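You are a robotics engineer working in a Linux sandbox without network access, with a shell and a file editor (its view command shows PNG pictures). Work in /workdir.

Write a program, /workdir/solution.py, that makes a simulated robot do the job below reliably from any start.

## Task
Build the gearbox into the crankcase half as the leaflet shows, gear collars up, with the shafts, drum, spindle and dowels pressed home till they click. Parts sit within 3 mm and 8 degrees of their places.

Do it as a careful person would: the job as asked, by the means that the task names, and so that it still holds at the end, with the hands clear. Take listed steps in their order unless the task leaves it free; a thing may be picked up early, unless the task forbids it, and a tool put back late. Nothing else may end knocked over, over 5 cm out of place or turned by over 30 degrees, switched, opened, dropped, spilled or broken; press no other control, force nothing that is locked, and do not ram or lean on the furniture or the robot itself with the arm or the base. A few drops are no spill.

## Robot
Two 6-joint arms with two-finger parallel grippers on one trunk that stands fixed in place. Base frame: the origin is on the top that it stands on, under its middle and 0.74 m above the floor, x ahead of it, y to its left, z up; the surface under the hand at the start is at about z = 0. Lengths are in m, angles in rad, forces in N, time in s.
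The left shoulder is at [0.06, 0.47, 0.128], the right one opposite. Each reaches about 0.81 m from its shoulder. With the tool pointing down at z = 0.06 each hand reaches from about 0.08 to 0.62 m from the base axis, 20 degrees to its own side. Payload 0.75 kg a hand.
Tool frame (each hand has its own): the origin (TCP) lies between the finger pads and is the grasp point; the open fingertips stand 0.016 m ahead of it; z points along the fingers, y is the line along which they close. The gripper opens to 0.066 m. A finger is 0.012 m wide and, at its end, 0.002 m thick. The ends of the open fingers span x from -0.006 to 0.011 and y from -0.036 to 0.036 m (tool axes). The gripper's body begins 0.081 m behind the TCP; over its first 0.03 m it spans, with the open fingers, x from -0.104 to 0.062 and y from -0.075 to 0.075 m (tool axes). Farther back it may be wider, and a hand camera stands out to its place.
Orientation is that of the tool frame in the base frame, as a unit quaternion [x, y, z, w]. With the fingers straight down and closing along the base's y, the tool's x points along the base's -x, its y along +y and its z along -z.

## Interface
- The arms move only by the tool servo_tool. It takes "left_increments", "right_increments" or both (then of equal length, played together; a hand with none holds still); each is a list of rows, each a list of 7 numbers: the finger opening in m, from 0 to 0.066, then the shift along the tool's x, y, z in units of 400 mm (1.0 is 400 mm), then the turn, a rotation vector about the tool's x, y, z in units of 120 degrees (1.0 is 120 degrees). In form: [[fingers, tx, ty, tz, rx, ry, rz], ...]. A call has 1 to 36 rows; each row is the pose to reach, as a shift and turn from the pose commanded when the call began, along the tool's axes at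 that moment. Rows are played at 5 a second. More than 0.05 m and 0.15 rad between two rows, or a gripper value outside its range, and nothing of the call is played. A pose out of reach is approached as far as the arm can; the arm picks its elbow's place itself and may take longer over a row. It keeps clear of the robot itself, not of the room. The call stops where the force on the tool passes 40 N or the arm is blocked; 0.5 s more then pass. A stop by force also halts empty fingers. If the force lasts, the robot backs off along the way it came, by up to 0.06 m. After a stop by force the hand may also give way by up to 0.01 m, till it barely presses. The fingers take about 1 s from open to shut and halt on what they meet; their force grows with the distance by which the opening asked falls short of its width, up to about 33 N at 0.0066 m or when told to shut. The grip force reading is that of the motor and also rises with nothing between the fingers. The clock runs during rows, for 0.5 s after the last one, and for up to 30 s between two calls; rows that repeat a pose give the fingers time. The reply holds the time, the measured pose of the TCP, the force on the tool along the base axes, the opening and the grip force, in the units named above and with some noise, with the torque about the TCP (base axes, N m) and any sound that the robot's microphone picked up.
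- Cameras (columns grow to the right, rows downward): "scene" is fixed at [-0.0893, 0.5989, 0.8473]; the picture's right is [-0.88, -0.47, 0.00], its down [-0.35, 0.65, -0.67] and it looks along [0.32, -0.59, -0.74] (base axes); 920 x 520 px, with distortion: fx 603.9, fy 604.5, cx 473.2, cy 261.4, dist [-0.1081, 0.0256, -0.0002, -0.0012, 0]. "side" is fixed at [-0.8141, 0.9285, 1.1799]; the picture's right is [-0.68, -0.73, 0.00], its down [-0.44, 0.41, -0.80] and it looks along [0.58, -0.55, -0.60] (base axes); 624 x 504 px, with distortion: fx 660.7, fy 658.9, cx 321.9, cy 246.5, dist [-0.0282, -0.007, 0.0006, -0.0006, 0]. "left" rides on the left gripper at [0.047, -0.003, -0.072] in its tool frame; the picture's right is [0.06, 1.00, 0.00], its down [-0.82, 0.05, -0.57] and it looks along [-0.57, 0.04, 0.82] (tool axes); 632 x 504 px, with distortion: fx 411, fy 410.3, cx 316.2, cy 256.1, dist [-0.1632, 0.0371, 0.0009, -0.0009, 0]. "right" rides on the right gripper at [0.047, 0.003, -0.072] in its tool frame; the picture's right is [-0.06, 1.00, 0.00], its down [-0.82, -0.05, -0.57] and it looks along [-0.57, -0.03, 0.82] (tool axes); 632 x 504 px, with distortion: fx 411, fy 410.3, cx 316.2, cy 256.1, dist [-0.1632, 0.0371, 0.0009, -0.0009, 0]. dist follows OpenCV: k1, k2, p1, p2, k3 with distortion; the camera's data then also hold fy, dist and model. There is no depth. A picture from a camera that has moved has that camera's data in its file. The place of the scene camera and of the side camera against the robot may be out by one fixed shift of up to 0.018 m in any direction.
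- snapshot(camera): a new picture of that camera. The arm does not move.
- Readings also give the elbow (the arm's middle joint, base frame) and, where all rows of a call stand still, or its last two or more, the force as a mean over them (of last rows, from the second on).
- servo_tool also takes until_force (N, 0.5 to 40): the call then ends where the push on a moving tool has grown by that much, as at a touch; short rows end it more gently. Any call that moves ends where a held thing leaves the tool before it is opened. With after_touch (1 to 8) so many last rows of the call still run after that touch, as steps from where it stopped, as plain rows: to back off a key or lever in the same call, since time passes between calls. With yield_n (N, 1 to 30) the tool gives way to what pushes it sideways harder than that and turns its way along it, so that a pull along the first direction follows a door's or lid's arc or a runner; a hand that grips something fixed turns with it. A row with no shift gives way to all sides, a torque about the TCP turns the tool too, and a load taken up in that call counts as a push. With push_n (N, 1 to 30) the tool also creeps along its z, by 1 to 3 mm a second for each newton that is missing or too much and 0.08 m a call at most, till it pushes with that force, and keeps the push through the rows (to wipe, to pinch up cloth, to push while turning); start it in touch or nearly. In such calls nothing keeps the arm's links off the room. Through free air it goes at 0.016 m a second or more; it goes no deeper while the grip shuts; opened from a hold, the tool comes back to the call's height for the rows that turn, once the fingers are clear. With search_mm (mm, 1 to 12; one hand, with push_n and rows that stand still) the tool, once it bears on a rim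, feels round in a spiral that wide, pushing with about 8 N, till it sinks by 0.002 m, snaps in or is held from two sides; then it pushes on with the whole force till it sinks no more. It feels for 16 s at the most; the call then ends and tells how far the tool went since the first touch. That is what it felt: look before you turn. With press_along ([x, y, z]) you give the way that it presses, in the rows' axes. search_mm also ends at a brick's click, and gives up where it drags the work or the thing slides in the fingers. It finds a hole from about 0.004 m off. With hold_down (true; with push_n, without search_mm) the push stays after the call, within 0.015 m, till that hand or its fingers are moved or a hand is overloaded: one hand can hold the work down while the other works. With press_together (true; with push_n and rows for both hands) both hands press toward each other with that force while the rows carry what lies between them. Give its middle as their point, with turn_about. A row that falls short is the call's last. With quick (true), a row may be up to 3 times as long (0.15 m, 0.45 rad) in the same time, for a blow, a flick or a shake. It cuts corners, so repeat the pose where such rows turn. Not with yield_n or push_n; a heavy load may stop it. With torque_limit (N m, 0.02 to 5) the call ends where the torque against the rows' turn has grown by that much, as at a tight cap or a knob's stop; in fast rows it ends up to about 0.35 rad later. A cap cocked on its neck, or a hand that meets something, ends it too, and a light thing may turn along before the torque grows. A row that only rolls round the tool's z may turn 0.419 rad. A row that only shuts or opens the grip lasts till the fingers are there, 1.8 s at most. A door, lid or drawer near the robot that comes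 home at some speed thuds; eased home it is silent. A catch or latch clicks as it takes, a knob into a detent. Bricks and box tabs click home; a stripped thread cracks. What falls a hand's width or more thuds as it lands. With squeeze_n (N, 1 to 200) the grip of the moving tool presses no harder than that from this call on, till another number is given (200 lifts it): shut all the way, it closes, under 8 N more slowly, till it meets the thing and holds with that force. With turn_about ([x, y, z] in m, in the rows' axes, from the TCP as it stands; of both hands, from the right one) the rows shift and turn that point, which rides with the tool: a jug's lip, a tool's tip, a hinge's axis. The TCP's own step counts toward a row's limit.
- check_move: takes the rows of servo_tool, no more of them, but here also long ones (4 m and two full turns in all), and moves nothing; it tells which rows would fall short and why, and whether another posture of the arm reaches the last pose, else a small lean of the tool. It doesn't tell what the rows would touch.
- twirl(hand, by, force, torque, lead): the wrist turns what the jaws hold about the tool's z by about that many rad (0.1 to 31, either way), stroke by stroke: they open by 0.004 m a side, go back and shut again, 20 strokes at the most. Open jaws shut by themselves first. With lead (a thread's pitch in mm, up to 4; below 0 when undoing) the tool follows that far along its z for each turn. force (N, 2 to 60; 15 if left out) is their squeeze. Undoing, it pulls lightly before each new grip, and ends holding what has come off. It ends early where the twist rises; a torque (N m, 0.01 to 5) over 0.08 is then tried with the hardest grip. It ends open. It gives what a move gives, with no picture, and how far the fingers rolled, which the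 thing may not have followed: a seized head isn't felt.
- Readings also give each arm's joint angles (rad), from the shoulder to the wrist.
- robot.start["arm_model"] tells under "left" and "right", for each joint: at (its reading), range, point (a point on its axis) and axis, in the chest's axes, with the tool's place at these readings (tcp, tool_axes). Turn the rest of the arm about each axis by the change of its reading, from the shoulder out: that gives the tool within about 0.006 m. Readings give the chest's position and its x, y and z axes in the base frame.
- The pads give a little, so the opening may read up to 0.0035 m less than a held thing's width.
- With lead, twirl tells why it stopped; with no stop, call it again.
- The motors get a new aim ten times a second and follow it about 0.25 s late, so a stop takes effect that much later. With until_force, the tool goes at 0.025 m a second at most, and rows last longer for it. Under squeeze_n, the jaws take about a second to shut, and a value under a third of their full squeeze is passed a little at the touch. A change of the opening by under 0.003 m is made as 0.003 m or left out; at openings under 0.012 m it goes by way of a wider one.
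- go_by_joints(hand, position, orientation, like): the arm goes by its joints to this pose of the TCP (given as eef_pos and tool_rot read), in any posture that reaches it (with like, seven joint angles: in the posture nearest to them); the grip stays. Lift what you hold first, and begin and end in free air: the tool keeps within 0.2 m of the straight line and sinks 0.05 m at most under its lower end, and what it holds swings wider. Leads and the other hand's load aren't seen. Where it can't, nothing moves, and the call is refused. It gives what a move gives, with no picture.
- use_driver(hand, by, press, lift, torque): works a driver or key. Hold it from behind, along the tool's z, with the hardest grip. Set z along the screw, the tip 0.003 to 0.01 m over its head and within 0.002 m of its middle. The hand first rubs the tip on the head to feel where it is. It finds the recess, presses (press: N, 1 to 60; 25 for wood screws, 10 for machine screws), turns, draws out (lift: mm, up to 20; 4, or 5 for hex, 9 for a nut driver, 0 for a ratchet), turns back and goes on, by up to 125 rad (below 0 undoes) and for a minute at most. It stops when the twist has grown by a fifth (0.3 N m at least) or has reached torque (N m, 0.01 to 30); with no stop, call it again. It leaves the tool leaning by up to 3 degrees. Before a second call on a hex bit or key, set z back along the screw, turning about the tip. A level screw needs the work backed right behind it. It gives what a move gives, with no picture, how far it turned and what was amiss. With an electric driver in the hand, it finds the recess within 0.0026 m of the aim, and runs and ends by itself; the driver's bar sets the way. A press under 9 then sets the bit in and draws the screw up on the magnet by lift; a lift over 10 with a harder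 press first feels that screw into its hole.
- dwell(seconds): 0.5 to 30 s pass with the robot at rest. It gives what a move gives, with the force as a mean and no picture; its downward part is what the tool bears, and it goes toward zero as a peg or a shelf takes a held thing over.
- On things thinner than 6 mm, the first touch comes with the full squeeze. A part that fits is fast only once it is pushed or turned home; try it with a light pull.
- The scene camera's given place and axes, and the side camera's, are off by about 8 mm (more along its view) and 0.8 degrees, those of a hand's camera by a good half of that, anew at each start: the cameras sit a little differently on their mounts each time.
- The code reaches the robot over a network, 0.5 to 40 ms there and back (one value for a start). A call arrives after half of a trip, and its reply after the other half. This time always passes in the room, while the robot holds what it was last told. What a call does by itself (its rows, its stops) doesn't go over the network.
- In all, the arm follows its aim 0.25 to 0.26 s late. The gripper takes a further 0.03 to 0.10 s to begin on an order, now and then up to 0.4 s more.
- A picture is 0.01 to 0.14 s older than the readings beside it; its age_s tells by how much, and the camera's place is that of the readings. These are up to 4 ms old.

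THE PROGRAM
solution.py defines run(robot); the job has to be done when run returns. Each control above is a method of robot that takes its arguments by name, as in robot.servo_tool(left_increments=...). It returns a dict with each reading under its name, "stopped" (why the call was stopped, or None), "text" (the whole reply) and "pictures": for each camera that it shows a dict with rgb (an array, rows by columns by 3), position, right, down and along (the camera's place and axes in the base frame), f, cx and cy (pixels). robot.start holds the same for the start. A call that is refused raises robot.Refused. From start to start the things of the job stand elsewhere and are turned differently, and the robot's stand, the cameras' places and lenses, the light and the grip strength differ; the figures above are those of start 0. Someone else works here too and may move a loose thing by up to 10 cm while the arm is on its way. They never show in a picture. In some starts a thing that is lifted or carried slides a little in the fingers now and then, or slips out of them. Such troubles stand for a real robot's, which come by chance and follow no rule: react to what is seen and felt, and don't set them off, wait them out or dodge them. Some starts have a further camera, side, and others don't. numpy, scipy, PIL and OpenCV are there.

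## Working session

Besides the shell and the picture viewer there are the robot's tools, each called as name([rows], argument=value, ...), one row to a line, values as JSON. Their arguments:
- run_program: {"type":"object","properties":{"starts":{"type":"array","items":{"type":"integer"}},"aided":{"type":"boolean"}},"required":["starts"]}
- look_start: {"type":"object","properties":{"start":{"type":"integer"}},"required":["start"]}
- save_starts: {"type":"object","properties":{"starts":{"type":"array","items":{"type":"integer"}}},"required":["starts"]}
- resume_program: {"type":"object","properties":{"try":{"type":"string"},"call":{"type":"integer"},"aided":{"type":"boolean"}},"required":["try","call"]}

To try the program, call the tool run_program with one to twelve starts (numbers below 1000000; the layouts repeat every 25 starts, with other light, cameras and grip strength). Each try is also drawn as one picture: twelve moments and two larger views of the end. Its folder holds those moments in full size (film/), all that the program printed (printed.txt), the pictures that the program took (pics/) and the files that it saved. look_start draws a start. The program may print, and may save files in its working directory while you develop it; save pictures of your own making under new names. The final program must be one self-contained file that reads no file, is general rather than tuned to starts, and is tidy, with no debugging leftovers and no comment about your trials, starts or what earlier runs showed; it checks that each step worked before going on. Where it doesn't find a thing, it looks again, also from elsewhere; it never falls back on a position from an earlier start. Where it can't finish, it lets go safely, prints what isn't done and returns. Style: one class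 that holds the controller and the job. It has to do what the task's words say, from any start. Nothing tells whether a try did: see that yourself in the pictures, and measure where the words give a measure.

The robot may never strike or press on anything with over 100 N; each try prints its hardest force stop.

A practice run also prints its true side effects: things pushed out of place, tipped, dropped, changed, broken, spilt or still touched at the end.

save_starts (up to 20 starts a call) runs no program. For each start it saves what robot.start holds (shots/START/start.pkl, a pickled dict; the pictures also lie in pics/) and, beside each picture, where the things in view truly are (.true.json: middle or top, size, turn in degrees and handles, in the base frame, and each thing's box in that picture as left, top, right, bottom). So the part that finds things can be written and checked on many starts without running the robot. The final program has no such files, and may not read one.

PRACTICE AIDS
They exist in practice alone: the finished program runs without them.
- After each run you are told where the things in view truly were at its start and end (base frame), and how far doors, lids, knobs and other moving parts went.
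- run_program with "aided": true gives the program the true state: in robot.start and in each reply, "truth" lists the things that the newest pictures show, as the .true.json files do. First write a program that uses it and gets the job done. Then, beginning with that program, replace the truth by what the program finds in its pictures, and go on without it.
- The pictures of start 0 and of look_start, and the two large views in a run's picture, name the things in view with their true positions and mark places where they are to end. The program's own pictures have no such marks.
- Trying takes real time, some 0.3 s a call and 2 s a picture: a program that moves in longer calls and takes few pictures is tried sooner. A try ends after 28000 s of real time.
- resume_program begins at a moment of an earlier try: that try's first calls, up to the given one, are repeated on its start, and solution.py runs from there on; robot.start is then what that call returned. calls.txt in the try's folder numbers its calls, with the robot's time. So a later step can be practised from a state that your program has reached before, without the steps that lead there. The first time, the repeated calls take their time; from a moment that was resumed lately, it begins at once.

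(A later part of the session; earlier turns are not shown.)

```bash
cd /workdir && sed -n 420,850p gearbox.py
```

```text
    pixels = project(view, carry(pose, points))
    along = unit(project(view, carry(pose, points + 0.1 * tangents)) - pixels)
    edge_field(view)
    shown = (pixels > 4).all(1) & (pixels < np.array(view.rgb.shape[1::-1]) - 5).all(1)
    shown[shown] = ~view.hidden[tuple(pixels[shown].round().astype(int).T[::-1])]
    return points[shown], np.c_[along[:, 1], -along[:, 0]][shown]


def edge_match(view, pixels, normals):
    """How well the picture has an edge with these normals at these pixels, from -1 to 1, and its strength."""
    field = sample(edge_field(view), pixels)
    strength = (field * (normals[..., 0] - 1j * normals[..., 1]) ** 2).real
    return strength / (abs(field) + 0.025 ** 2), np.sqrt(np.maximum(strength, 0))


def fit_part(views, shape, pose, freedom):
    """Fits a part's edges to pictures, from a pose that may be off by a few of `freedom`'s twists.

    The twists are in the part's frame. Gives the pose and the share of its edges that were found.
    """
    spacing = max(0.7, min(np.linalg.norm(view.camera[:3, 3] - pose[:3, 3]) for view in views) / 130)

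    def linearised(weights):
        moved = pose @ motion(weights @ freedom)
        for view in views:
            points, normals = visible_edges(view, shape, moved, spacing)
            pixels = project(view, carry(moved, points))
            slopes = np.stack([project(view, carry(pose @ motion(weights @ freedom + 0.05 * twist), points)) - pixels
                               for twist in freedom], -1) / 0.05
            yield view, pixels, normals, slopes

    def refine(weights, reaches):
        for reach in reaches:
            rows, misses, trust = [], [], []
            for view, pixels, normals, slopes in linearised(weights):
                steps = np.arange(-reach - 0.5, reach + 0.6, 0.5)
                match, strength = edge_match(view, pixels[:, None] + steps[:, None] * normals[:, None], normals[:, None])
                middle = strength[:, 1:-1]
                peaks = (middle >= strength[:, :-2]) & (middle > strength[:, 2:]) & (match[:, 1:-1] > 0.3)
                merit = peaks * np.sqrt(middle) * match[:, 1:-1] / (1 + (steps[1:-1] / reach) ** 2)
                best, each = merit.argmax(1) + 1, np.arange(len(pixels))
                before, peak, after = (strength[each, best + k] for k in (-1, 0, 1))
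                misses.append(steps[best] + 0.25 * (before - after) / np.minimum(before - 2 * peak + after, -1e-9))
                trust.append(np.where(merit.max(1) > 0, match[each, best], 0))
                rows.append(np.einsum("nak,na->nk", slopes, normals))
            rows, misses, trust = map(np.concatenate, (rows, misses, trust))
            misses, step = np.where(trust > 0, misses, 0), np.zeros(len(freedom))
            for _ in range(4):
                weight = 0.3 * trust / (1 + ((misses - rows @ step) / (0.4 + reach / 5)) ** 2)
                step = np.linalg.solve(rows.T * weight @ rows + np.eye(len(freedom)), rows.T * weight @ misses - weights)
            weights = weights + step
        found = (trust * np.exp(-(misses - rows @ step) ** 2 / 2)).sum() / max(len(trust), 40)
        return found - 0.002 * weights @ weights, weights, found

    trials = np.random.default_rng(0).normal(size=(2500, len(freedom)))
    scores = -0.004 * (trials ** 2).sum(1)
    for view, pixels, normals, slopes in linearised(np.zeros(len(freedom))):
        some = slice(None, None, len(pixels) // 120 + 1)
        field = edge_field(view) / (abs(edge_field(view)) + 0.025 ** 2)
        field = cv2.GaussianBlur(field.real, (0, 0), 1.5) + 1j * cv2.GaussianBlur(field.imag, (0, 0), 1.5)
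        spots = (pixels[some] + np.einsum("nak,tk->tna", slopes[some], trials)).round().astype(int)
        values = field[spots[..., 1].clip(0, field.shape[0] - 1), spots[..., 0].clip(0, field.shape[1] - 1)]
        scores += (values @ (normals[some, 0] - 1j * normals[some, 1]) ** 2).real / max(values.shape[1], 30) / len(views)
    starts = [np.zeros(len(freedom)), *trials[np.argsort(-scores)[:3]]]
    _, weights, _ = max((refine(start, (4, 3, 2)) for start in starts), key=lambda result: result[0])
    _, weights, found = refine(weights, (2, 2))
    return pose @ motion(weights @ freedom), found


def freedoms(pose, frame, shifts, turns):
    """Twists of a part at `pose`, along and about the axes of another frame, of the sizes given."""
    local = inverse(pose) @ frame
    axes, origin = local[:3, :3].T, local[:3, 3]
    twists = [np.r_[axis * size, 0, 0, 0] for axis, size in zip(axes, shifts)]
    twists += [np.r_[np.cross(origin, axis), axis] * size * DEG for axis, size in zip(axes, turns)]
    return np.array([twist for twist in twists if twist.any()])


# ---------------------------------------------------------------- finding things

CELL = 2.0
GRID = np.stack(np.meshgrid(np.arange(-80, 820, CELL), np.arange(-620, 620, CELL), [0.0], indexing="ij"), -1)[:, :, 0]
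WORK_AREA = (abs(GRID[..., 0] - 370) < 370) & (abs(GRID[..., 1]) < 540)
SURVEY = ((520, 0), (330, 160), (130, 110), (150, 320), (350, 350), (480, 190), (600, 340),
          (130, -90), (320, -190), (160, -290), (350, -390), (480, -210), (600, -350))


def tints(view):
    """The colour of each pixel, judged against the grey of the fingers."""
    if not hasattr(view, "tints"):
        edge_field(view)
        blue, red = (view.channels[name] - np.median(view.channels[name][view.hidden]) for name in ("blue", "red"))
        glare = view.channels["light"] > np.log(222)
        bench = ((blue > 0.16) & ~view.hidden & ~glare).astype(np.float32)
        level = (cv2.blur(blue * bench, (121, 121)) + 0.02 * 0.28) / (cv2.blur(bench, (121, 121)) + 0.02)
        view.tints = np.select([view.hidden, glare, blue > level - 0.13, red > 0.66, blue > -0.3, red > -0.34 * blue],
                               [UNSEEN, STEEL, BENCH, RED, STEEL, BROWN], YELLOW).astype(np.uint8)
    return view.tints


def tints_at(view, points):
    pixels = project(view, points).astype(np.float32)
    return cv2.remap(tints(view), pixels[..., 0], pixels[..., 1], cv2.INTER_NEAREST)


def chart(views, heights):
    """For each cell of the grid at these heights, the share of each colour in what the views show of it."""
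    points, votes = GRID + Z * np.asarray(heights)[..., None], np.zeros((6, *GRID.shape[:2]), np.float32)
    for view in views:
        lines = view.camera[:3, 3] - points
        steepness = lines[..., 2] / np.linalg.norm(lines, axis=-1)
        votes += (tints_at(view, points) == np.arange(6)[:, None, None]) * (steepness > 0.45) * steepness ** 4
    return votes / np.maximum(votes[BENCH:].sum(0), 1e-9)


def patches(mask, width):
    """The cells of each connected patch that is at least so wide, as points."""
    size = int(width / CELL)
    kernel = cv2.getStructuringElement(cv2.MORPH_ELLIPSE, (size, size))
    count, labels = cv2.connectedComponents(cv2.morphologyEx(mask.astype(np.uint8), cv2.MORPH_OPEN, kernel))
    return [GRID[labels == label] for label in range(1, count)]


def widened(mask, margin):
    size = 2 * int(margin / CELL) + 1
    return cv2.dilate(np.uint8(mask), cv2.getStructuringElement(cv2.MORPH_ELLIPSE, (size, size))) > 0


def cells_near(point, radius):
    return np.hypot(GRID[..., 0] - point[0], GRID[..., 1] - point[1]) < radius


def cells_of(points):
    """The rows and the columns of the grid under these points."""
    return tuple(np.clip(((points - GRID[0, 0])[..., axis] / CELL).round().astype(np.int32), 0, GRID.shape[axis] - 1) for axis in (0, 1))


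def relief(things):
    """How high these things reach over each cell of the grid, by what they cover low down."""
    hulls, heights = [], np.zeros(GRID.shape[:2], np.float32)
    for thing in things:
        for solid in thing.solids:
            rim = outline(solid, 8)[0]
            hulls.append(carry(thing.pose, np.r_[rim + Z * solid[6], rim + Z * min(solid[7], solid[6] + 110)]))
    for hull in sorted(hulls, key=lambda points: points[:, 2].max()):
        cv2.fillConvexPoly(heights, cv2.convexHull(np.c_[cells_of(hull)[::-1]]), hull[:, 2].max())
    return heights


def settled(shape, pose, ground):
    """The pose in which a part comes to rest on the ground's relief, propped up where that is uneven."""
    middle, slopes = carry(pose, shape.middle), np.array(list(product(np.arange(-0.48, 0.5, 0.04), repeat=2)))
    points = carry(pose, shape.skin)
    gaps = points[:, 2] - ground[cells_of(points)]
    drops = (gaps + slopes @ (points - middle)[:, :2].T).min(1)
    best = np.argmax(drops - 2 * np.linalg.norm(slopes, axis=1))
    return shift(*middle - Z * drops[best]) @ turn(np.cross(np.r_[slopes[best], 0], Z)) @ shift(*-middle) @ pose


def bounding_box(points):
    """The middle of the smallest rectangle round the points, the angle of its long side, and its sides."""
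    centre, sides, angle = cv2.minAreaRect(points[:, :2].astype(np.float32))
    return np.r_[centre, 0], (angle + 90 * (sides[0] < sides[1])) * DEG, max(sides) + CELL, min(sides) + CELL


def best_views(views, centre, radius, count=2):
    """The views that show a place most fully, most closely and against the barest ground."""
    around = (np.asarray(centre) + outline(disc(radius, 0, 0), radius / 6)[0])[None]

    def merit(view):
        colours, line = tints_at(view, around), view.camera[:3, 3] - centre
        clear = np.mean((colours == BENCH) | (colours == RED))
        return np.mean(colours != UNSEEN) ** 5 * (0.2 + clear) * line[2] ** 3 / (line @ line) ** 2

    ranked = sorted(((merit(view), index) for index, view in enumerate(views)), reverse=True)[:count]
    return [views[index] for value, index in ranked if value >= 0.5 * ranked[0][0]]


def match_silhouette(view, shape, pose, reach):
    """Slides a part over the bench to where its silhouette fits a picture best; gives the fit, to 1, and the pose."""
    scale = view.focal[0] / np.linalg.norm(view.camera[:3, 3] - pose[:3, 3])
    band, reach = int(3 * scale) + 1, int(reach * scale) + 1
    hulls = [project(view, carry(pose, points)) for points in shape.corners]
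    corner = np.floor(np.concatenate(hulls).min(0)).astype(int) - band
    size = np.minimum(np.ceil(np.concatenate(hulls).max(0)).astype(int) + band - corner, 700)
    inside = np.zeros(size[::-1], np.uint8)
    for hull in hulls:
        cv2.fillConvexPoly(inside, cv2.convexHull((hull - corner).round().astype(np.int32)), 1)
    kernel = cv2.getStructuringElement(cv2.MORPH_ELLIPSE, (2 * band + 1, 2 * band + 1))
    core, outside = cv2.erode(inside, kernel), cv2.dilate(inside, kernel) - inside
    lining = inside - core + 0.25 * core
    colours = cv2.warpAffine(tints(view), np.c_[np.eye(2), reach - corner], tuple(size + 2 * reach), flags=cv2.INTER_NEAREST)
    own = cv2.morphologyEx(np.uint8(colours == shape.colour), cv2.MORPH_CLOSE, kernel) > 0
    bare = ((colours == BENCH) | (colours == RED)) & ~own
    scores = (cv2.matchTemplate((own + 0.4 * (colours > RED) * ~own).astype(np.float32), np.float32(lining / lining.sum()), cv2.TM_CCORR)
              + cv2.matchTemplate((bare + 0.5 * ~bare * ~own).astype(np.float32), np.float32(outside / outside.sum()), cv2.TM_CCORR) - 1)
    _, score, _, spot = cv2.minMaxLoc(scores)
    centre = carry(pose, shape.middle)
    moved = onto_level(view, project(view, centre) + spot - reach, centre[2])[0]
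    return score, shift(*(moved - centre)) @ pose


def teeth_fit(views, shape, pose):
    """How toothed a gear's face looks at this model's radius, against the radius where it looks most so."""
    radii, angles, ripple = np.arange(10, 33, 0.25), np.linspace(0, 2 * np.pi, 360), 0
    points = carry(pose, radii[:, None, None] * np.c_[np.cos(angles), np.sin(angles), 0 * angles] + Z * 10)
    for view in views:
        light = sample(view.channels["light"], project(view, points))
        ripple = ripple + np.median(abs(light[:, 3:] - light[:, :-3]), axis=1)
    ripple = np.convolve(ripple, np.ones(9), "same")
    return np.interp(shape.radius + 0.2, radii, ripple) / ripple.max()


def end_for_end(shape, pose):
    return pose @ shift(z=shape.height) @ turn(X * np.pi)


def drum_by_grooves(views, pose):
    """The drum's pose, turned end for end if its grooves say so: the foot's half has two wide plain bands."""
    heights, evidence = np.arange(15, 65.1, 0.5), 0.0
    plain = 1.0 * ((heights < 19.5) | (abs(heights - 35.5) < 3))
    for view in views:
        eye = carry(inverse(pose), view.camera[:3, 3])
        angles = np.arctan2(eye[1], eye[0]) + np.linspace(-0.9, 0.9, 25)
        points = 15 * np.c_[np.cos(angles), np.sin(angles), 0 * angles][:, None] + heights[:, None] * Z
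        evidence += sample(view.channels["light"], project(view, carry(pose, points))).mean(0) @ (plain - plain[::-1])
    return pose if evidence > 0 else end_for_end(MODELS["shift drum"], pose)


def levelled(shape, pose):
    """A part set flat on the bench with its middle over the origin, turned as little as may be from its pose."""
    axis, upright = pose[:3, 2], abs(pose[2, 2]) > 0.7
    normal = np.cross(axis, Z * np.sign(axis[2]) if upright else unit(axis * [1, 1, 0]))
    rest = turn(unit(normal) * np.arcsin(np.linalg.norm(normal))) @ shift(*-pose[:3, 3]) @ pose
    centre = carry(rest, shape.middle)
    return shift(-centre[0], -centre[1], -carry(rest, np.concatenate(shape.corners))[:, 2].min()) @ rest


def look_alikes(shape, pose):
    """The poses of a lying part that have much the same silhouette."""
    about_middle = shift(*shape.middle) @ turn(Y * 90 * DEG) @ shift(*-shape.middle)
    return [pose] + {"shaft": [end_for_end(shape, pose)], "strainer": [pose @ about_middle]}.get(shape.kind, [])


def resting_poses(shape):
    """The ways in which a part can lie on the bench with its middle over the origin."""
    spins = [turn(Z * angle) for angle in np.arange(0, 180 if shape.kind in ("dowel", "drum") else 360, 15) * DEG]
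    if shape.kind in ("gear", "washer", "fork"):
        return [spin @ shift(-shape.middle[0]) for spin in spins[:None if shape.kind == "fork" else 1]]
    side = shift(z=shape.radius or 2.5) @ turn(Y * 90 * DEG) @ turn(Z * 90 * DEG) @ shift(z=-shape.height / 2)
    return [spin @ side for spin in spins]


# ---------------------------------------------------------------- the case

CASE_CIRCLES = (
    (0, 0, 40, 12.85, "red", -1), (0, 0, 40, 9.2, "red", 1), (0, -40, 40, 12.85, "red", -1), (0, -40, 40, 9.2, "red", 1),
    (6, 72, 38.3, 21.4, "red", -1), (6, 72, 38.3, 15.5, "red", 1), (0, 0, 40, 19.2, "light", -1),
    (0, -40, 40, 19.2, "light", -1), (6, 72, 38.3, 33.3, "light", -1), (-23.7, -77.9, 40, 12.1, "light", -1),
    (63, -20, 40, 12.1, "light", -1), (-50, 72, 55, 9.8, "light", -1), (52, -94, 55, 9.8, "light", -1))
CASE_RINGS = [*(ring for x, y, z, radius, _, _ in CASE_CIRCLES for ring in rings((radius, z), centre=(x, y))),
              *(ring for place in (MAIN, COUNTER, SPINDLE, DRUM) for ring in rings((6.2, 39.8), centre=place)),
              *(ring for place in DOWELS for ring in rings((4.8, 54.6), centre=place)), *rings((5, 106.4), centre=RAIL)]
PLATE = np.array([[-80.0, -135.0], [110.0, -135.0], [110.0, 130.0], [-80.0, 130.0]])
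PLATE_TOP = 8.0


def case_edges(eye):
    """Edge samples of the case for an eye in its frame: points, outward normals, channels, signs."""
    angles = np.linspace(0, 2 * np.pi, 48, endpoint=False)
    spokes = np.c_[np.cos(angles), np.sin(angles), 0 * angles]
    groups = [(np.array([x, y, z]) + radius * spokes, spokes, channel, sign)
              for x, y, z, radius, channel, sign in CASE_CIRCLES]
    for start, end in zip(PLATE, np.roll(PLATE, -1, 0)):
        outward = unit(np.array([end[1] - start[1], start[0] - end[0], 0]))
        height = 0.0 if (eye[:2] - start) @ outward[:2] > 0 else PLATE_TOP
        groups.append((np.linspace([*start, height], [*end, height], 32)[1:-1], np.tile(outward, (30, 1)), "red", -1))
    return (np.concatenate([group[0] for group in groups]), np.concatenate([group[1] for group in groups]),
            np.concatenate([[group[2]] * len(group[0]) for group in groups]),
            np.concatenate([[group[3]] * len(group[0]) for group in groups]))


def find_seals(view):
    """A rough pose of the case from the red seals of its two small bearings, or None."""
    contours, nesting = cv2.findContours((view.channels["red"] > 0.45).astype(np.uint8),
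                                         cv2.RETR_CCOMP, cv2.CHAIN_APPROX_NONE)
    seals = []
    for hole, links in zip(contours, nesting[0] if contours else ()):
        if links[3] < 0 or len(hole) < 24 or not 0.25 < cv2.contourArea(hole) / cv2.contourArea(contours[links[3]]) < 0.75:
            continue
        rim = onto_level(view, contours[links[3]][:, 0], 40)[:, :2]
        centre = np.linalg.lstsq(np.c_[2 * rim, np.ones(len(rim))], (rim ** 2).sum(1), rcond=None)[0][:2]
        radii = np.linalg.norm(rim - centre, axis=1)
        if 9 < radii.mean() < 17 and radii.std() < 0.1 * radii.mean() and centre[0] < 520:
            seals.append(centre)
    if len(seals) != 2:
        return None
    counter, main = sorted(seals, key=lambda centre: centre[1])
    step = main - counter
    if not 30 < np.linalg.norm(step) < 50:
        return None
    eye = view.camera[:3, 3]
    origin = eye + (np.r_[main, 40] - eye) * 40 / np.linalg.norm(step)
    return shift(*origin) @ turn(Z * np.arctan2(-step[0], step[1])) @ shift(z=-40)


def fit_case(view, pose):
    """Fits the case's edges from a rough pose; gives the pose and its covariance, or None."""
    for reach, count in ((4, 192), (8, 288), (8, None), (6, None), (4, None), (3, None), (2, None), (2, None)):
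        points, normals, channels, signs = (item[:count] for item in case_edges(carry(inverse(pose), view.camera[:3, 3])))
        pixels = project(view, carry(pose, points))
        along = unit(project(view, carry(pose, points + 0.1 * np.cross(Z, normals))) - pixels)
        across = np.c_[along[:, 1], -along[:, 0]]
        across *= np.sign(((project(view, carry(pose, points + 0.1 * normals)) - pixels) * across).sum(1))[:, None]
        steps = np.arange(-reach - 1, reach + 1.1, 0.5)
        lines = pixels[:, None] + steps[:, None] * across[:, None]
        profile = np.where((channels == "red")[:, None], sample(view.channels["red"], lines) / 2,
                           sample(view.channels["light"], lines))
        slope = (profile[:, 2:] - profile[:, :-2]) * signs[:, None]
        best = np.clip(slope.argmax(1), 1, slope.shape[1] - 2)
        before, peak, after = (slope[np.arange(len(best)), best + k] for k in (-1, 0, 1))
        offset = steps[1:-1][best] + 0.25 * (before - after) / np.minimum(before - 2 * peak + after, -1e-9)
        good = ((peak > 0.04) & (peak >= before) & (peak >= after) & (pixels > 3).all(1)
                & (pixels < np.array(view.rgb.shape[1::-1]) - 4).all(1))
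        found = (pixels + offset[:, None] * across)[good]

        def misfit(twist):
            moved = project(view, carry(pose @ motion(twist * [1, 1, 1, .01, .01, .01]), points[good]))
            return np.r_[((moved - found) * across[good]).sum(1), 0.05 * twist]

        fit = least_squares(misfit, np.zeros(6), loss="cauchy", f_scale=max(0.3, reach / 6), max_nfev=12)
        pose = pose @ motion(fit.x * [1, 1, 1, .01, .01, .01])
    close = abs(fit.fun) < 0.5
    if close.sum() < 300 or np.median(abs(fit.fun)) > 0.42:
        return None
    jacobian = fit.jac[close] / [1, 1, 1, .01, .01, .01]
    return pose, np.linalg.inv(jacobian.T @ jacobian)


def likeliest_offset(misses, sight):
    """Where an opening most likely lies from its estimate, after touches that missed it.

    The estimate is least sure along the camera's line of sight.
    """
    steps = np.arange(-4, 4.1, 0.25)
    offsets = np.stack(np.meshgrid(steps, steps, [0.0], indexing="ij"), -1)[:, :, 0]
    spread = 0.7 ** 2 * np.eye(2) + 1.2 ** 2 * np.outer(sight[:2], sight[:2])
    belief = (1 + (offsets[..., :2] @ np.linalg.inv(spread) * offsets[..., :2]).sum(-1) / 5) ** -3.5
    for miss in misses:
        belief *= 1 - 0.8 * np.exp(-((offsets - miss)[..., :2] ** 2).sum(-1) / (2 * 0.65 ** 2))
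    belief = cv2.GaussianBlur(belief, (0, 0), 2)
    return offsets[np.unravel_index(belief.argmax(), belief.shape)]


class GearboxBuilder:
    """The controller of both arms, and the job."""

    def __init__(self, robot):
        self.robot = robot
        self.reading = dict(robot.start)
        self.offsets = {hand: np.zeros(6) for hand in SIDE}
        self.mount = {hand: CAMERA_MOUNT[hand].copy() for hand in SIDE}
        self.seatings = {hand: [] for hand in SIDE}
        self.lead = {hand: np.zeros(6) for hand in SIDE}
        self.opening = {hand: min(66.0, self.width(hand)) for hand in SIDE}
        self.case = None
        self.sightings = []
        self.fixtures = [Record(pose=np.eye(4), solids=ROBOT)]
        self.parts = [Record(name=stage.name, model=MODELS[stage.name], solids=MODELS[stage.name].solids,
                             stage=stage, pose=None, find=None, built=False, fallen=False, ends_known=False) for stage in STAGES]
        self.racks, self.finds, self.held = {}, [], None
        self.mistakes, self.mishaps, self.least_score = [], [], 0.85
        self.ground = np.zeros(GRID.shape[:2], np.float32)
        self.filled = self.unchecked = np.zeros(GRID.shape[:2], bool)
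        self.clutter, self.last_seen = [], np.array([300.0, 0.0, 0.0])

    # ------------------------------------------------------------ readings

    def width(self, hand):
        return 1000 * self.reading[hand + "_width"]

    def joints(self, hand):
        """The motors' angles, sharpened by the finer reading of the tool's position."""
        joints = np.delete(np.array(self.reading[hand + "_joint angles"], float), 2)
        tool, points, axes = arm_chain(hand, joints)
        jacobian = np.cross(axes, tool[:3, 3] - points).T
        miss = 1000 * np.array(self.reading[hand + "_eef_pos"]) - tool[:3, 3]
        return joints + jacobian.T @ np.linalg.solve(jacobian @ jacobian.T + 1e3 * np.eye(3), miss)

    def true_tool(self, hand, joints, offsets=None):
        offsets = self.offsets[hand] if offsets is None else offsets
        return arm_chain(hand, joints + offsets)[0]

    def tool(self, hand):
        return self.true_tool(hand, self.joints(hand))

    def joints_for(self, hand, pose):
        return arm_joints(hand, pose) - self.offsets[hand]

    def look(self, hand):
        """A picture from a hand's camera. Its given place tells the joints' angles, once its given mount is known."""
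        picture, given = self.robot.snapshot(camera=hand)["pictures"][hand], np.eye(4)
        u, _, vt = np.linalg.svd(np.c_[picture["right"], picture["down"], picture["along"]])
        given[:3, :3], given[:3, 3] = u @ vt, 1000 * np.asarray(picture["position"])
        self.seatings[hand].append(twist_of(inverse(arm_chain(hand, self.joints(hand))[0] @ CAMERA_MOUNT[hand]) @ given))
        joints = arm_joints(hand, given @ inverse(CAMERA_MOUNT[hand] @ motion(np.median(self.seatings[hand], axis=0))))
        tool = self.true_tool(hand, joints)
        return Record(hand=hand, joints=joints, tool=tool, camera=tool @ self.mount[hand], rgb=picture["rgb"],
                      width=self.width(hand), channels=colour_channels(picture["rgb"]),
                      focal=np.array([picture["f"], picture["fy"]]), distortion=np.asarray(picture["dist"], float),
                      centre=np.array([picture["cx"], picture["cy"]]) - 0.5)

    # ------------------------------------------------------------ moving

    def command(self, hand):
        """The joint angles that the motors aim at."""
        joints = self.joints(hand)
        return joints - sag_and_play(hand, joints)[0] + self.lead[hand]

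    def send(self, hand, poses, way, hold=1, touching=False):
        """Sends poses for the motors to aim at; `way` is the direction in which each joint is to end its move."""
        start, aims = self.joints(hand), [arm_chain(hand, self.command(hand))[0]]
        for pose in poses:
            step = twist_of(inverse(aims[-1]) @ pose)
            count = int(max(np.linalg.norm(step[:3]) / 46, np.linalg.norm(step[3:]) / 0.14)) + 1
            aims += [aims[-1] @ motion(share * step) for share in np.arange(1, count + 1) / count]
        for first in range(0, len(aims) - 1, 33):
            twists = [twist_of(inverse(aims[first]) @ aim) for aim in aims[first + 1:first + 34]]
            rows = [[self.opening[hand] / 1000, *(twist[:3] / 400).tolist(), *(twist[3:] / (120 * DEG)).tolist()] for twist in twists]
            self.reading = self.robot.servo_tool(**{hand + "_increments": rows + rows[-1:] * hold})
            if self.reading["stopped"]:
```

```bash
cd /workdir && sed -n 850,1300p gearbox.py
```

```text
            if self.reading["stopped"]:
                break
        end = self.joints(hand)
        sag, play = sag_and_play(hand, end)
        lead = (arm_joints(hand, aims[-1]) - end + sag + np.pi) % (2 * np.pi) - np.pi
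        if self.reading["stopped"]:
            lead = np.zeros(6)
        elif not touching:
            lead = np.where((abs(end - start) > 2e-3) & (way != 0), way * play, np.clip(lead, -play, play))
        self.lead[hand] = lead
        if self.held and self.width(self.held.hand) < max(self.held.width - 5.5, 1.5):
            raise InterruptedError(f"the {self.held.name} has slipped")
        return self.reading["stopped"]

    def play(self, hand, path, push=0.0, **options):
        """Sends a joint path, leading each joint by its sag, its friction and the push asked for."""
        last, way, poses = self.joints(hand), np.zeros(6), []
        for joints in path:
            moving = abs(joints - last) > 5e-4
            way, last = np.where(moving, np.sign(joints - last), way), np.where(moving, joints, last)
            sag, play = sag_and_play(hand, joints)
            poses.append(arm_chain(hand, joints - sag + way * play + push)[0])
        return self.send(hand, poses, way, **options)

    def slide(self, hand, point, places, speed=2.5, **options):
        """Brings a point of the tool through places nearby by shifts alone, which the arm follows best."""
        joints, lead, way, poses = self.joints(hand), self.lead[hand], np.zeros(6), []
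        aim, corners = arm_chain(hand, self.command(hand))[0], np.vstack([carry(self.tool(hand), point), places])
        for target in np.concatenate([np.linspace(start, end, min(int(np.linalg.norm(end - start) / speed) + 2, 30))[1:]
                                      for start, end in zip(corners, corners[1:])]):
            sag, play = sag_and_play(hand, joints)
            for _ in range(25):
                lead = (arm_joints(hand, aim) + sag - joints + np.pi) % (2 * np.pi) - np.pi
                step = lead - np.clip(lead, -play, play)
                miss = target - carry(self.true_tool(hand, joints + step), point)
                if np.linalg.norm(miss) < 0.1:
                    break
                aim = shift(*0.8 * miss) @ aim
            joints, way = joints + step, np.sign(step)
            poses.append(aim)
        return self.send(hand, poses, way, **options)

    def lean_on(self, hand, point, force):
        """Presses straight down with a point of the tool, from where it stands; gives the place that it gets to."""
        joints = self.joints(hand)
        tool, points, axes = arm_chain(hand, joints + self.offsets[hand])
        strain = np.cross(axes, carry(tool, point) - points) @ -Z * force / 1000 / JOINT_STIFFNESS
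        sag, play = sag_and_play(hand, joints)
        rest = joints - sag + play * (JOINT_PLAY_BY_LOAD > 0) * (force > 0)
        self.send(hand, [arm_chain(hand, rest + share * strain)[0] for share in (0.5, 0.8, 1)], np.zeros(6),
                  hold=4 * (force > 0), touching=True)
        return carry(self.tool(hand), point)

    def lower(self, hand, point, bottom, force):
        """Lowers a point of the tool toward a height, leaning on it where it is held up; gives the height reached."""
        height = carry(self.tool(hand), point)[2]
        while height > bottom + 1:
            before, step = height, min(height - bottom, 8)
            self.glide(hand, shift(z=-step) @ self.tool(hand), 3, touching=True)
            height = carry(self.tool(hand), point)[2]
            if height > max(before - step / 2, bottom + 1):
                height = self.lean_on(hand, point, force)[2]
            if height > before - 1:
                break
        return height

    def follow(self, hand, corners, speed=30.0, **options):
        """Moves through the joint angles given, easing in and out; gives the reason for a stop."""
        corners = np.array([self.joints(hand), *corners])
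        dense = np.concatenate([np.linspace(a, b, 6, endpoint=False) for a, b in zip(corners, corners[1:])] + [corners[-1:]])
        poses = [arm_chain(hand, joints)[0] for joints in dense]
        twists = np.array([twist_of(inverse(a) @ b) for a, b in zip(poses, poses[1:])])
        cost = np.maximum(np.linalg.norm(twists[:, :3], axis=1) / speed, np.linalg.norm(twists[:, 3:], axis=1) / 0.11)
        progress = np.r_[0, np.cumsum(cost + 1e-9)]
        count = int(np.ceil(progress[-1] + 2 * min(progress[-1], 1.0)))
        pace = np.minimum(np.minimum(np.arange(1, count + 1), np.arange(count, 0, -1)), 3)
        marks = np.cumsum(pace) / pace.sum() * progress[-1]
        path = np.array([np.interp(marks, progress, angles) for angles in dense.T]).T
        for piece in np.array_split(path, -(-count // 31)):
            stopped = self.play(hand, piece, **options)
            if stopped:
                return stopped
        return None

    def straight(self, hand, pose, start=None):
        """Joint angles along the straight line to a pose."""
        start = self.tool(hand) if start is None else start
        twist = twist_of(inverse(start) @ pose)
        count = int(max(np.linalg.norm(twist[:3]) / 20, np.linalg.norm(twist[3:]) / 0.15)) + 1
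        return [self.joints_for(hand, start @ motion(twist * (k + 1) / count)) for k in range(count)]

    def close_in(self, hand, point, place, tolerance=0.55, leeway=2.5):
        """Comes down on a place in ever shorter steps, until the point of the tool stands over it."""
        for _ in range(8):
            miss = carry(self.tool(hand), point) - place
            if np.hypot(miss[0], miss[1]) < tolerance and abs(miss[2]) < leeway:
                break
            stopped = self.slide(hand, point, place + Z * max(0.0, 0.5 * miss[2] - 0.5), 5)
            if stopped:
                return stopped
        return None

    def touch_down(self, hand, point, place):
        """Sets a point of the tool down on a place; gives where it stood just before it touched."""
        self.close_in(hand, point, place + Z * 3.5, 0.7, 2.0)
        above = carry(self.tool(hand), point)
        self.slide(hand, point, place - Z, 1.2, touching=True)
        return above

    def set_fingers(self, hand, opening):
        rows = 2 + int(abs(opening - self.width(hand)) / 13)
        self.opening[hand] = opening
        self.reading = self.robot.servo_tool(**{hand + "_increments": [[opening / 1000, 0, 0, 0, 0, 0, 0]] * rows})

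    # ------------------------------------------------------------ calibration

    def viewpoint(self, hand, target, distance, attitude, above=0.25):
        """The tool pose from which the target shows `above` the picture's middle, clear of the fingers."""
        camera = attitude @ self.mount[hand]
        line = unit(camera[:3, 2] - above * camera[:3, 1])
        return shift(*(np.asarray(target) - distance * line - camera[:3, 3])) @ attitude

    def sight_case(self, view):
        rough = find_seals(view)
        fitted = None if rough is None else fit_case(view, rough)
        if fitted is not None:
            covariance = fitted[1] + np.diag([0.1, 0.1, 0.1, 4e-4, 4e-4, 4e-4]) ** 2
            self.sightings.append(Record(hand=view.hand, joints=view.joints, seen=inverse(view.camera) @ fitted[0],
                                         weight=np.linalg.cholesky(np.linalg.inv(covariance)).T))
        return fitted is not None

    def calibrate(self):
        """Looks at the case from several sides with each hand, then solves for the arms' errors."""
        target, views = np.array([350.0, -55.0, 40.0]), []
        for hand in ("right", "left"):
            self.park(OTHER[hand])
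            for roll, lean, distance in ((0, 15, 270), (-50, 15, 230), (-100, 25, 220), (0, 35, 250),
                                         (50, 15, 230), (100, 25, 220), (170, 25, 230), (0, 5, 200)):
                bearing = np.arctan2(*(target - SHOULDER[hand])[1::-1])
                attitude = turn(Z * bearing) @ turn(-Y * lean * DEG) @ pointing_down(roll * DEG)
                pose = within_reach(hand, self.viewpoint(hand, target, distance, attitude))
                self.follow(hand, [self.joints_for(hand, pose)])
                views.append(self.look(hand))
                if self.sight_case(views[-1]) and len(self.sightings) == 1:
                    target = carry(views[-1].camera @ self.sightings[0].seen, [10, -10, 40])
        self.solve_calibration()
        for view in views:
            view.tool = self.true_tool(view.hand, view.joints)
            view.camera = view.tool @ self.mount[view.hand]
        return views

    def solve_calibration(self):
        """Finds the joint offsets, the camera mounts and the case's pose that explain all sightings."""
        spread = np.r_[np.full(6, 0.03), np.full(3, 4.0), np.full(3, 0.005)]
        spread = np.r_[spread, spread, 100.0, 100.0, 0.3, 0.3]

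        def unpack(values):
            values = values * spread
            arms = {hand: (values[k:k + 6], CAMERA_MOUNT[hand] @ motion(values[k + 6:k + 12]))
                    for hand, k in zip(SIDE, (0, 12))}
            return arms, shift(350 + values[24], values[25], values[26]) @ turn(Z * values[27])

        def misfit(values):
            arms, case = unpack(values)
            errors = [s.weight @ twist_of(inverse(self.true_tool(s.hand, s.joints, arms[s.hand][0])
                                                  @ arms[s.hand][1] @ s.seen) @ case) for s in self.sightings]
            return np.concatenate([*errors, values])

        fit = least_squares(misfit, least_squares(misfit, np.zeros(28), max_nfev=6).x, loss="soft_l1", f_scale=2, max_nfev=15)
        arms, self.case = unpack(fit.x)
        for hand, (offsets, mount) in arms.items():
            self.offsets[hand], self.mount[hand] = offsets, mount
        return fit

    # ------------------------------------------------------------ planning

    def gaps(self, points, leave_out=None):
        """The distance from the points to the table and to each thing near them."""
        gaps = [points[:, 2].min()]
        low, high = points.min(0), points.max(0)
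        for thing in (*self.fixtures, *self.racks.values(), *self.clutter, *self.parts):
            if thing is leave_out or thing is self.held or thing.pose is None:
                continue
            solids = np.asarray(thing.solids)
            centres = carry(thing.pose, np.c_[solids[:, :2], solids[:, 6:].mean(1)])
            extents = np.linalg.norm(np.c_[solids[:, 3:5] + solids[:, 5:6], (solids[:, 7] - solids[:, 6]) / 2], axis=1)
            near = np.linalg.norm(np.clip(centres, low, high) - centres, axis=1) < extents + 20
            if near.any():
                close = (abs(points - centres[near].mean(0)) < np.ptp(centres[near], axis=0) + extents[near].max() + 20).all(1)
                if close.any():
                    gaps.append(distances(solids[near], carry(inverse(thing.pose), points[close])).min())
        return np.array(gaps)

    def stance_cost(self, hand, pose, openings, rise, part=None):
        """How awkward it is to bring the hand straight down to a pose from `rise` above; inf if it can't."""
        joints, raised = self.joints_for(hand, pose), self.joints_for(hand, shift(z=rise) @ pose)
        margin = min(joint_margin(joints), joint_margin(raised))
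        if margin < 0.04 or abs(joints - raised).max() > 1.0:
            return np.inf
        points = carry(pose, hand_skin(*openings))
        floor = points[-len(HAND_BODY):, 2].min()
        if floor < 2 or points[:, 2].min() < 0.5:
            return np.inf
        gaps = np.r_[floor, self.gaps(points, part)[1:]]
        if gaps.min() < 0.4:
            return np.inf
        stretch, fold, lean = 0.9 / (joints[2] - 0.2), max(0.0, joints[2] - 2.5), np.arccos(min(1.0, -pose[2, 2]))
        return ((4.3 / gaps) ** 2).sum() + 0.15 / margin + stretch ** 3 + 40 * fold + 1.5 * lean ** 2 + 0.1 * joints[3] ** 2

    def picks(self, part, pose):
        """The holds on a part at a pose that the arms can reach."""
        shape, origin, axis, rolls = part.model, pose[:3, 3], pose[:3, 2], (0,)
        headings, leans = np.arange(0, 360, 10) * DEG, np.arange(-50, 51, 10) * DEG
        if abs(axis[2]) < 0.7:
            lengthwise, leans = np.arctan2(axis[1], axis[0]) + np.array([0, np.pi]), np.arange(-70, 71, 5) * DEG
            spans = {"drum": [(52, -5, 9, 30, lengthwise), (40, -4, 9, 30, lengthwise), (40, 7.5, 15, 56, lengthwise + np.pi / 2)],
                     "dowel": [(21, -3.7, 3.7, 10, lengthwise), (12, -3.7, 3.7, 24, lengthwise + np.pi / 2)],
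                     "strainer": [(27, -1.9, 2.5, 36, lengthwise)], "shaft": [(shape.height - 22, -5, 5, 15, lengthwise)]}
            rolls = (0, -12, 12, -24, 24) if shape.kind == "drum" else rolls
        else:
            square = np.arctan2(pose[1, 0], pose[0, 0]) + np.array([0, np.pi])
            leans = leans[leans > 15 * DEG] if shape.kind == "shaft" else leans
            raised = origin[2] > np.median(self.ground[cells_near(origin, 13)]) + 2.5
            spans = {"gear": [(5, -3.5, 5, 2 * shape.radius, headings)], "fork": [(11, -5.5, 5, 16, headings)],
                     "washer": [(1, -3.5, 3.5, 26, headings) if raised else (1, -0.4, 1, 26, headings)],
                     "shaft": [(shape.height - 44, -9, 9, 15, headings)], "drum": [(58, -8, 8, 30, headings)], "dowel": [(20, -5, 4, 10, headings)],
                     "strainer": [(29, -5, 5, 5, square), (29, -5, 5, 36, square + np.pi / 2)]}
        picks = []
        for along, low, high, width, headings in spans[shape.kind]:
            x, y, z = origin + along * axis
            lowest = max(z + low, np.median(self.ground[cells_near((x, y), width / 2)]) + 0.7)
            for heading, lean in product(headings, leans):
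                grip = inverse(pose) @ pinch_pose(x, y, lowest, max(z + high, lowest + 1), pointing_down(heading, lean))
                picks += [Record(hand=hand, pose=rolled, grip=grip, width=width, opening=min(66, width + 12), sink=1.5 * (low > -2))
                          for rolled in (pose @ turn(Z * roll * DEG) for roll in rolls) for hand in SIDE
                          if joint_margin(self.joints_for(hand, rolled @ grip)) > 0.04]
        return picks

    def pick_cost(self, part, pick):
        tool = pick.pose @ pick.grip
        mishaps = sum(hand == pick.hand and np.linalg.norm(twist_of(inverse(pose) @ tool) * [1, 1, 1, 70, 70, 70]) < 30
                      for hand, pose in self.mishaps)
        return self.stance_cost(pick.hand, tool, (pick.width, pick.opening), 40, part) + 20 * tool[2, 1] ** 2 + 12 * mishaps

    def release_cost(self, part, pick, goal, pose):
        """How awkward it is to bring a part that is held like this to a pose, and how poorly the camera sees it there."""
        tool = pose @ pick.grip
        key = pick.hand, *np.round(tool[:3].ravel() * np.tile([20, 20, 20, 0.5], 3)).astype(int)
        if key not in goal.known:
            openings = pick.width, min(66, pick.width + 7)
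            goal.known[key] = self.stance_cost(pick.hand, tool, openings, goal.above - pose[2, 3], part)
        steepness = unit((pick.grip @ self.mount[pick.hand])[:3, 3])[2]
        return goal.known[key] + (0.0 if goal.entry is None else 25 * max(0.0, 0.6 - steepness))

    def best_release(self, part, pick, goal):
        """The cheapest pose in which to let go of a part that is held like this, after its cost."""
        best = np.inf, None
        for drop in goal.drops:
            penalty = 0.5 * (drop - goal.drops[0])
            for spin in np.arange(goal.spins * (best[0] > penalty + 2)) * 2 * np.pi / goal.spins:
                pose = shift(z=drop) @ goal.pose @ turn(Z * spin)
                best = min(best, (self.release_cost(part, pick, goal, pose) + penalty, pose), key=lambda option: option[0])
        return best

    def plan(self, part, poses, goal):
        """The cheapest way to take a part at one of these poses and bring it straight down to its goal."""
        best = Record(cost=np.inf)
        for pick in (pick for pose in poses for pick in self.picks(part, pose)):
            key = pick.hand, *np.round(pick.grip[:3].ravel(), 2)
            if key not in goal.known:
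                goal.known[key] = self.best_release(part, pick, goal)[0]
            pick.cost, pick.goal = goal.known[key], goal
            if pick.cost < best.cost:
                pick.cost += self.pick_cost(part, pick)
                best = min(best, pick, key=lambda option: option.cost)
        return best

    def free_places(self, near):
        """Places on the bench with room round them that both hands reach, the nearest first."""
        things = [*self.fixtures, *self.racks.values(), *(part for part in self.parts if part.pose is not None and part.pose is not near)]
        room = cv2.distanceTransform(np.uint8(WORK_AREA & (relief(things + self.clutter) == 0)), cv2.DIST_L2, 3)[::20, ::20] * CELL
        places = GRID[::20, ::20]
        cost = np.linalg.norm(places - near[:3, 3], axis=-1) / 4 + np.linalg.norm(places - [220, 0, 0], axis=-1) / 2 - 2 * np.minimum(room, 90)
        return places[room > 45][np.argsort(cost[room > 45])]

    def plan_relay(self, part, goal):
        """The cheapest way to lay a part down elsewhere so that it can be taken to its goal from there."""
        picks = sorted(((self.pick_cost(part, pick), pick) for pick in self.picks(part, part.pose)), key=lambda option: option[0])
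        best, rest = Record(cost=np.inf), levelled(part.model, part.pose)
        for place in self.free_places(part.pose)[:30:2]:
            for angle in np.arange(0, 360, 20) * DEG:
                stop = Record(pose=shift(*place) @ turn(Z * angle) @ rest, drops=(0.5,), spins=1, entry=None, above=50, known={})
                cost, pick = min(((cost + self.best_release(part, pick, stop)[0], pick) for cost, pick in picks[:10]),
                                 key=lambda option: option[0], default=(np.inf, None))
                if cost < best.cost - 3:
                    cost += self.plan(part, self.either_end(part, stop.pose), goal).cost
                if cost < best.cost - 3:
                    best = Record(**vars(pick), cost=cost, goal=stop)
            if best.cost < 14:
                break
        return best

    def plan_turn_over(self, part, goal):
        """The cheapest way to draw a dowel that is in head first, and lay it so that it can go in the other way round."""
        shape, best = part.model, Record(cost=np.inf)
        hole, swap = Record(**{**vars(goal), "drops": (1,), "known": {}}), end_for_end(shape, np.eye(4))
        for place in self.free_places(part.pose)[:30:2]:
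            for angle in np.arange(0, 360, 30) * DEG:
                rest = shift(*place) @ turn(Z * angle) @ resting_poses(shape)[0]
                out = self.plan(part, [rest @ swap], hole)
                cost = out.cost + (self.plan(part, [rest], goal).cost if out.cost < best.cost else 0)
                if cost < best.cost:
                    pose = shift(z=-1) @ self.best_release(part, out, hole)[1] @ swap
                    best = Record(**{**vars(out), "cost": cost, "pose": pose, "grip": swap @ shift(z=1) @ out.grip,
                                     "goal": Record(pose=rest, entry=None)})
            if best.cost < 22:
                break
        return best

    def either_end(self, part, pose):
        """The poses that a part may have, given that a dowel's two ends look alike."""
        if part.model.kind == "dowel" and not part.ends_known:
            return [pose, end_for_end(part.model, pose)]
        return [pose]

    def plan_stage(self, part):
        stage = part.stage
        goal = Record(pose=self.case @ stage.seat, drops=stage.drops, spins={"fork": 1, "strainer": 2}.get(part.model.kind, 36),
                      entry=stage.entry, above=max(stage.entry + 8, 112), known={})
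        if part.pose[2, 2] < -0.7:
            return self.plan_turn_over(part, goal)
        direct = self.plan(part, self.either_end(part, part.pose), goal)
        if direct.cost > 15 and part.pose[2, 3] < 30 and (part.pose[2, 2] < 0.7 or part.model.kind in ("gear", "fork")):
            relay = self.plan_relay(part, goal)
            if relay.cost + 8 < direct.cost:
                return relay
        return direct

    def lifted(self, hand, joints, height):
        """Joint angles near these with the tool at a height: straight above if the arm can, else swung up by one joint."""
        pose, hinge = self.true_tool(hand, joints), 2 if joints[2] > 1.3 else 1
        above = self.joints_for(hand, within_reach(hand, shift(z=height - pose[2, 3]) @ pose))
        if joint_margin(above) > 0 and abs(above - joints).max() < 0.8:
            return above
        for _ in range(3):
            pose, points, axes = arm_chain(hand, joints + self.offsets[hand])
            lever = max(150.0, np.cross(pose[:3, 3] - points[hinge], axes[hinge])[2])
            joints = joints - np.eye(6)[hinge] * max(0.0, height - pose[2, 3]) / lever
        return joints

    def route(self, hand, goal, extra_height):
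        """Joint angles up from where the hand is, across at the lowest safe height, and down to the goal."""
        start, points, routes = self.tool(hand), hand_skin(self.width(hand))[::2], []
        if self.held is not None and self.held.hand == hand:
            points = np.r_[points, carry(inverse(self.held.grip), self.held.model.skin)]
        lowest = max(start[2, 3], goal[2, 3]) + extra_height
        for height in np.arange(lowest, max(345, lowest + 1), 20):
            up, down = [self.joints(hand)], [self.joints_for(hand, goal)]
            for path, end in ((up, start), (down, goal)):
                for z in np.arange(height, end[2, 3] + 0.5, -20)[::-1]:
                    path.append(self.lifted(hand, path[-1], z))
            count = int(abs((down[-1] - up[-1]) * [40, 25, 20, 8, 12, 8]).max()) + 2
            across = [self.lifted(hand, joints, height) for joints in np.linspace(up[-1], down[-1], count)]
            room = min(self.gaps(carry(self.true_tool(hand, joints), points)).min() for joints in across)
            routes.append((min(room, 14), -height, up[1:] + across[1:-1] + down[::-1]))
            if room >= 14:
                break
        return max(routes, key=lambda route: route[:2])[2]

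    def travel(self, hand, goal):
        """Moves to a pose, and by a higher way if it is stopped; tells whether it got there."""
        return any(not self.follow(hand, self.route(hand, goal, extra), speed) for extra, speed in ((0, 30), (60, 12)))

    def park(self, hand):
        self.travel(hand, shift(280, -400 * SIDE[hand], 250) @ pointing_down(15 * DEG * SIDE[hand]))

    def glide(self, hand, pose, speed=8.0, **options):
        return self.follow(hand, self.straight(hand, pose), speed, **options)

    def make_way(self, hand):
        """Parks the other hand, unless it is parked."""
        if np.linalg.norm(self.tool(OTHER[hand])[:3, 3] - [280, 400 * SIDE[hand], 250]) > 25:
            self.park(OTHER[hand])

    # ------------------------------------------------------------ searching

    def look_down(self, x, y, distance=310):
        """A picture of a place on the table, from as nearly overhead as a hand gets with ease."""
        options = []
        for hand in SIDE:
            now = self.joints(hand)
            for heading in np.arange(0, 360, 30) * DEG:
                for lean in np.array([-45, -32, -20, -8, 5, 18]) * DEG:
                    pose = self.viewpoint(hand, (x, y, 0), distance, pointing_down(heading, lean))
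                    cost = ((lean + 20 * DEG) / 0.2) ** 2 + 0.4 * abs(self.joints_for(hand, pose) - now).sum()
                    options.append((cost + 0.01 * y * SIDE[hand], hand, pose))
        best = np.inf, None, None
        for cost, hand, pose in sorted(options, key=lambda option: option[0]):
            if cost < best[0]:
                best = min(best, (cost + self.stance_cost(hand, pose, (66,), 0), hand, pose), key=lambda option: option[0])
        if best[1] is None:
            return None
        _, hand, pose = best
        self.make_way(hand)
        self.opening[hand] = 66
        self.travel(hand, pose)
        return self.look(hand)

    def on_plate(self, points, margin=0.0):
        local = carry(inverse(self.case), points)[..., :2]
        return ((local > PLATE[0] - margin) & (local < PLATE[2] + margin)).all(-1)

    def in_case(self, shape, pose):
        return distances(CASE[1:], carry(inverse(self.case) @ pose, shape.middle) * [1, 1, 0] + Z * 10) < 2

    def find_surroundings(self, shares):
        """Adds the case, the leaflet behind it and the walls at the bench's end to the fixtures."""
        bench = carry(inverse(self.case), GRID[shares[BENCH] > 0.6])
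        back, right = np.percentile(bench[:, 0], 99.9), np.percentile(bench[:, 1], 0.1)
        self.fixtures += [Record(pose=self.case, solids=CASE),
                          Record(pose=self.case, solids=[block((back + 50, -900), (back + 50, 900), 100, 0, 900),
                                                         block((-900, right - 50), (900, right - 50), 100, 0, 900)])]
        ahead = carry(inverse(self.case), GRID)[..., 0] > PLATE[2, 0]
        sheet = carry(inverse(self.case), max(patches(ahead & (shares[BENCH] < 0.2) & shares[BENCH:].any(0), 60), key=len))
        front = sheet[:, 0].min()
        sides = np.sort(sheet[sheet[:, 0] < front + 40, 1])[[0, -1]]
        self.fixtures.append(Record(pose=self.case @ shift(front - 3, sides.mean()) @ turn(Y * 25 * DEG),
                                    solids=[block((0, 0), (250, 0), np.ptp(sides) + 8, 0, 320)]))

    def slot_fits(self, views, rack, pose):
        """For each slot of a rack at this pose: its part's name, how surely the part is in it, and the part's pose."""
        for name, slot in rack.slots:
            shape, place = MODELS[name], pose @ slot
            best = best_views(views, carry(place, shape.middle), 35)
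            place, found = fit_part(best, shape, place, freedoms(place, pose, (1.5, 1.5, 0), (0, 0, 0)))
            fit = max(match_silhouette(view, shape, place, 1)[0] for view in best) if shape.colour == STEEL else 0.4
            yield name, (0.5 + found + fit) * (found > 0.28), place

    def find_racks(self, views):
        """Finds the wooden racks that these views show whole, and the parts that stand in the racks."""
        shares = chart(views, RACK_TOP - 1)
        wood = cv2.morphologyEx(np.uint8((shares[BROWN] > 0.3) & (shares[BENCH] < 0.35)), cv2.MORPH_CLOSE, np.ones((7, 7)))
        for patch, (index, rack) in product(patches(wood, 22), enumerate(RACKS)):
            centre, angle, length, width = bounding_box(patch)
            if abs(length - rack.length) < 14 and abs(width - rack.width) < 12:
                board = [block((-rack.length / 2, 0), (rack.length / 2, 0), rack.width, 0, RACK_TOP)]
                shape = model("rack", BROWN, board, [rectangle(rack.length, rack.width, 0, RACK_TOP)])
                pose, before = shift(*centre) @ turn(Z * angle), self.racks.get(index)
                pose, _ = fit_part(best_views(views, centre, length / 2, 3), shape, pose, freedoms(pose, pose, (2, 2, 0), (0, 0, 1.5)))
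                pose = max(pose, pose @ turn(Z * np.pi), key=lambda way: way[:3, 0] @ before.pose[:3, 0] if before
                           else sum(score for _, score, _ in self.slot_fits(views, rack, way)))
```

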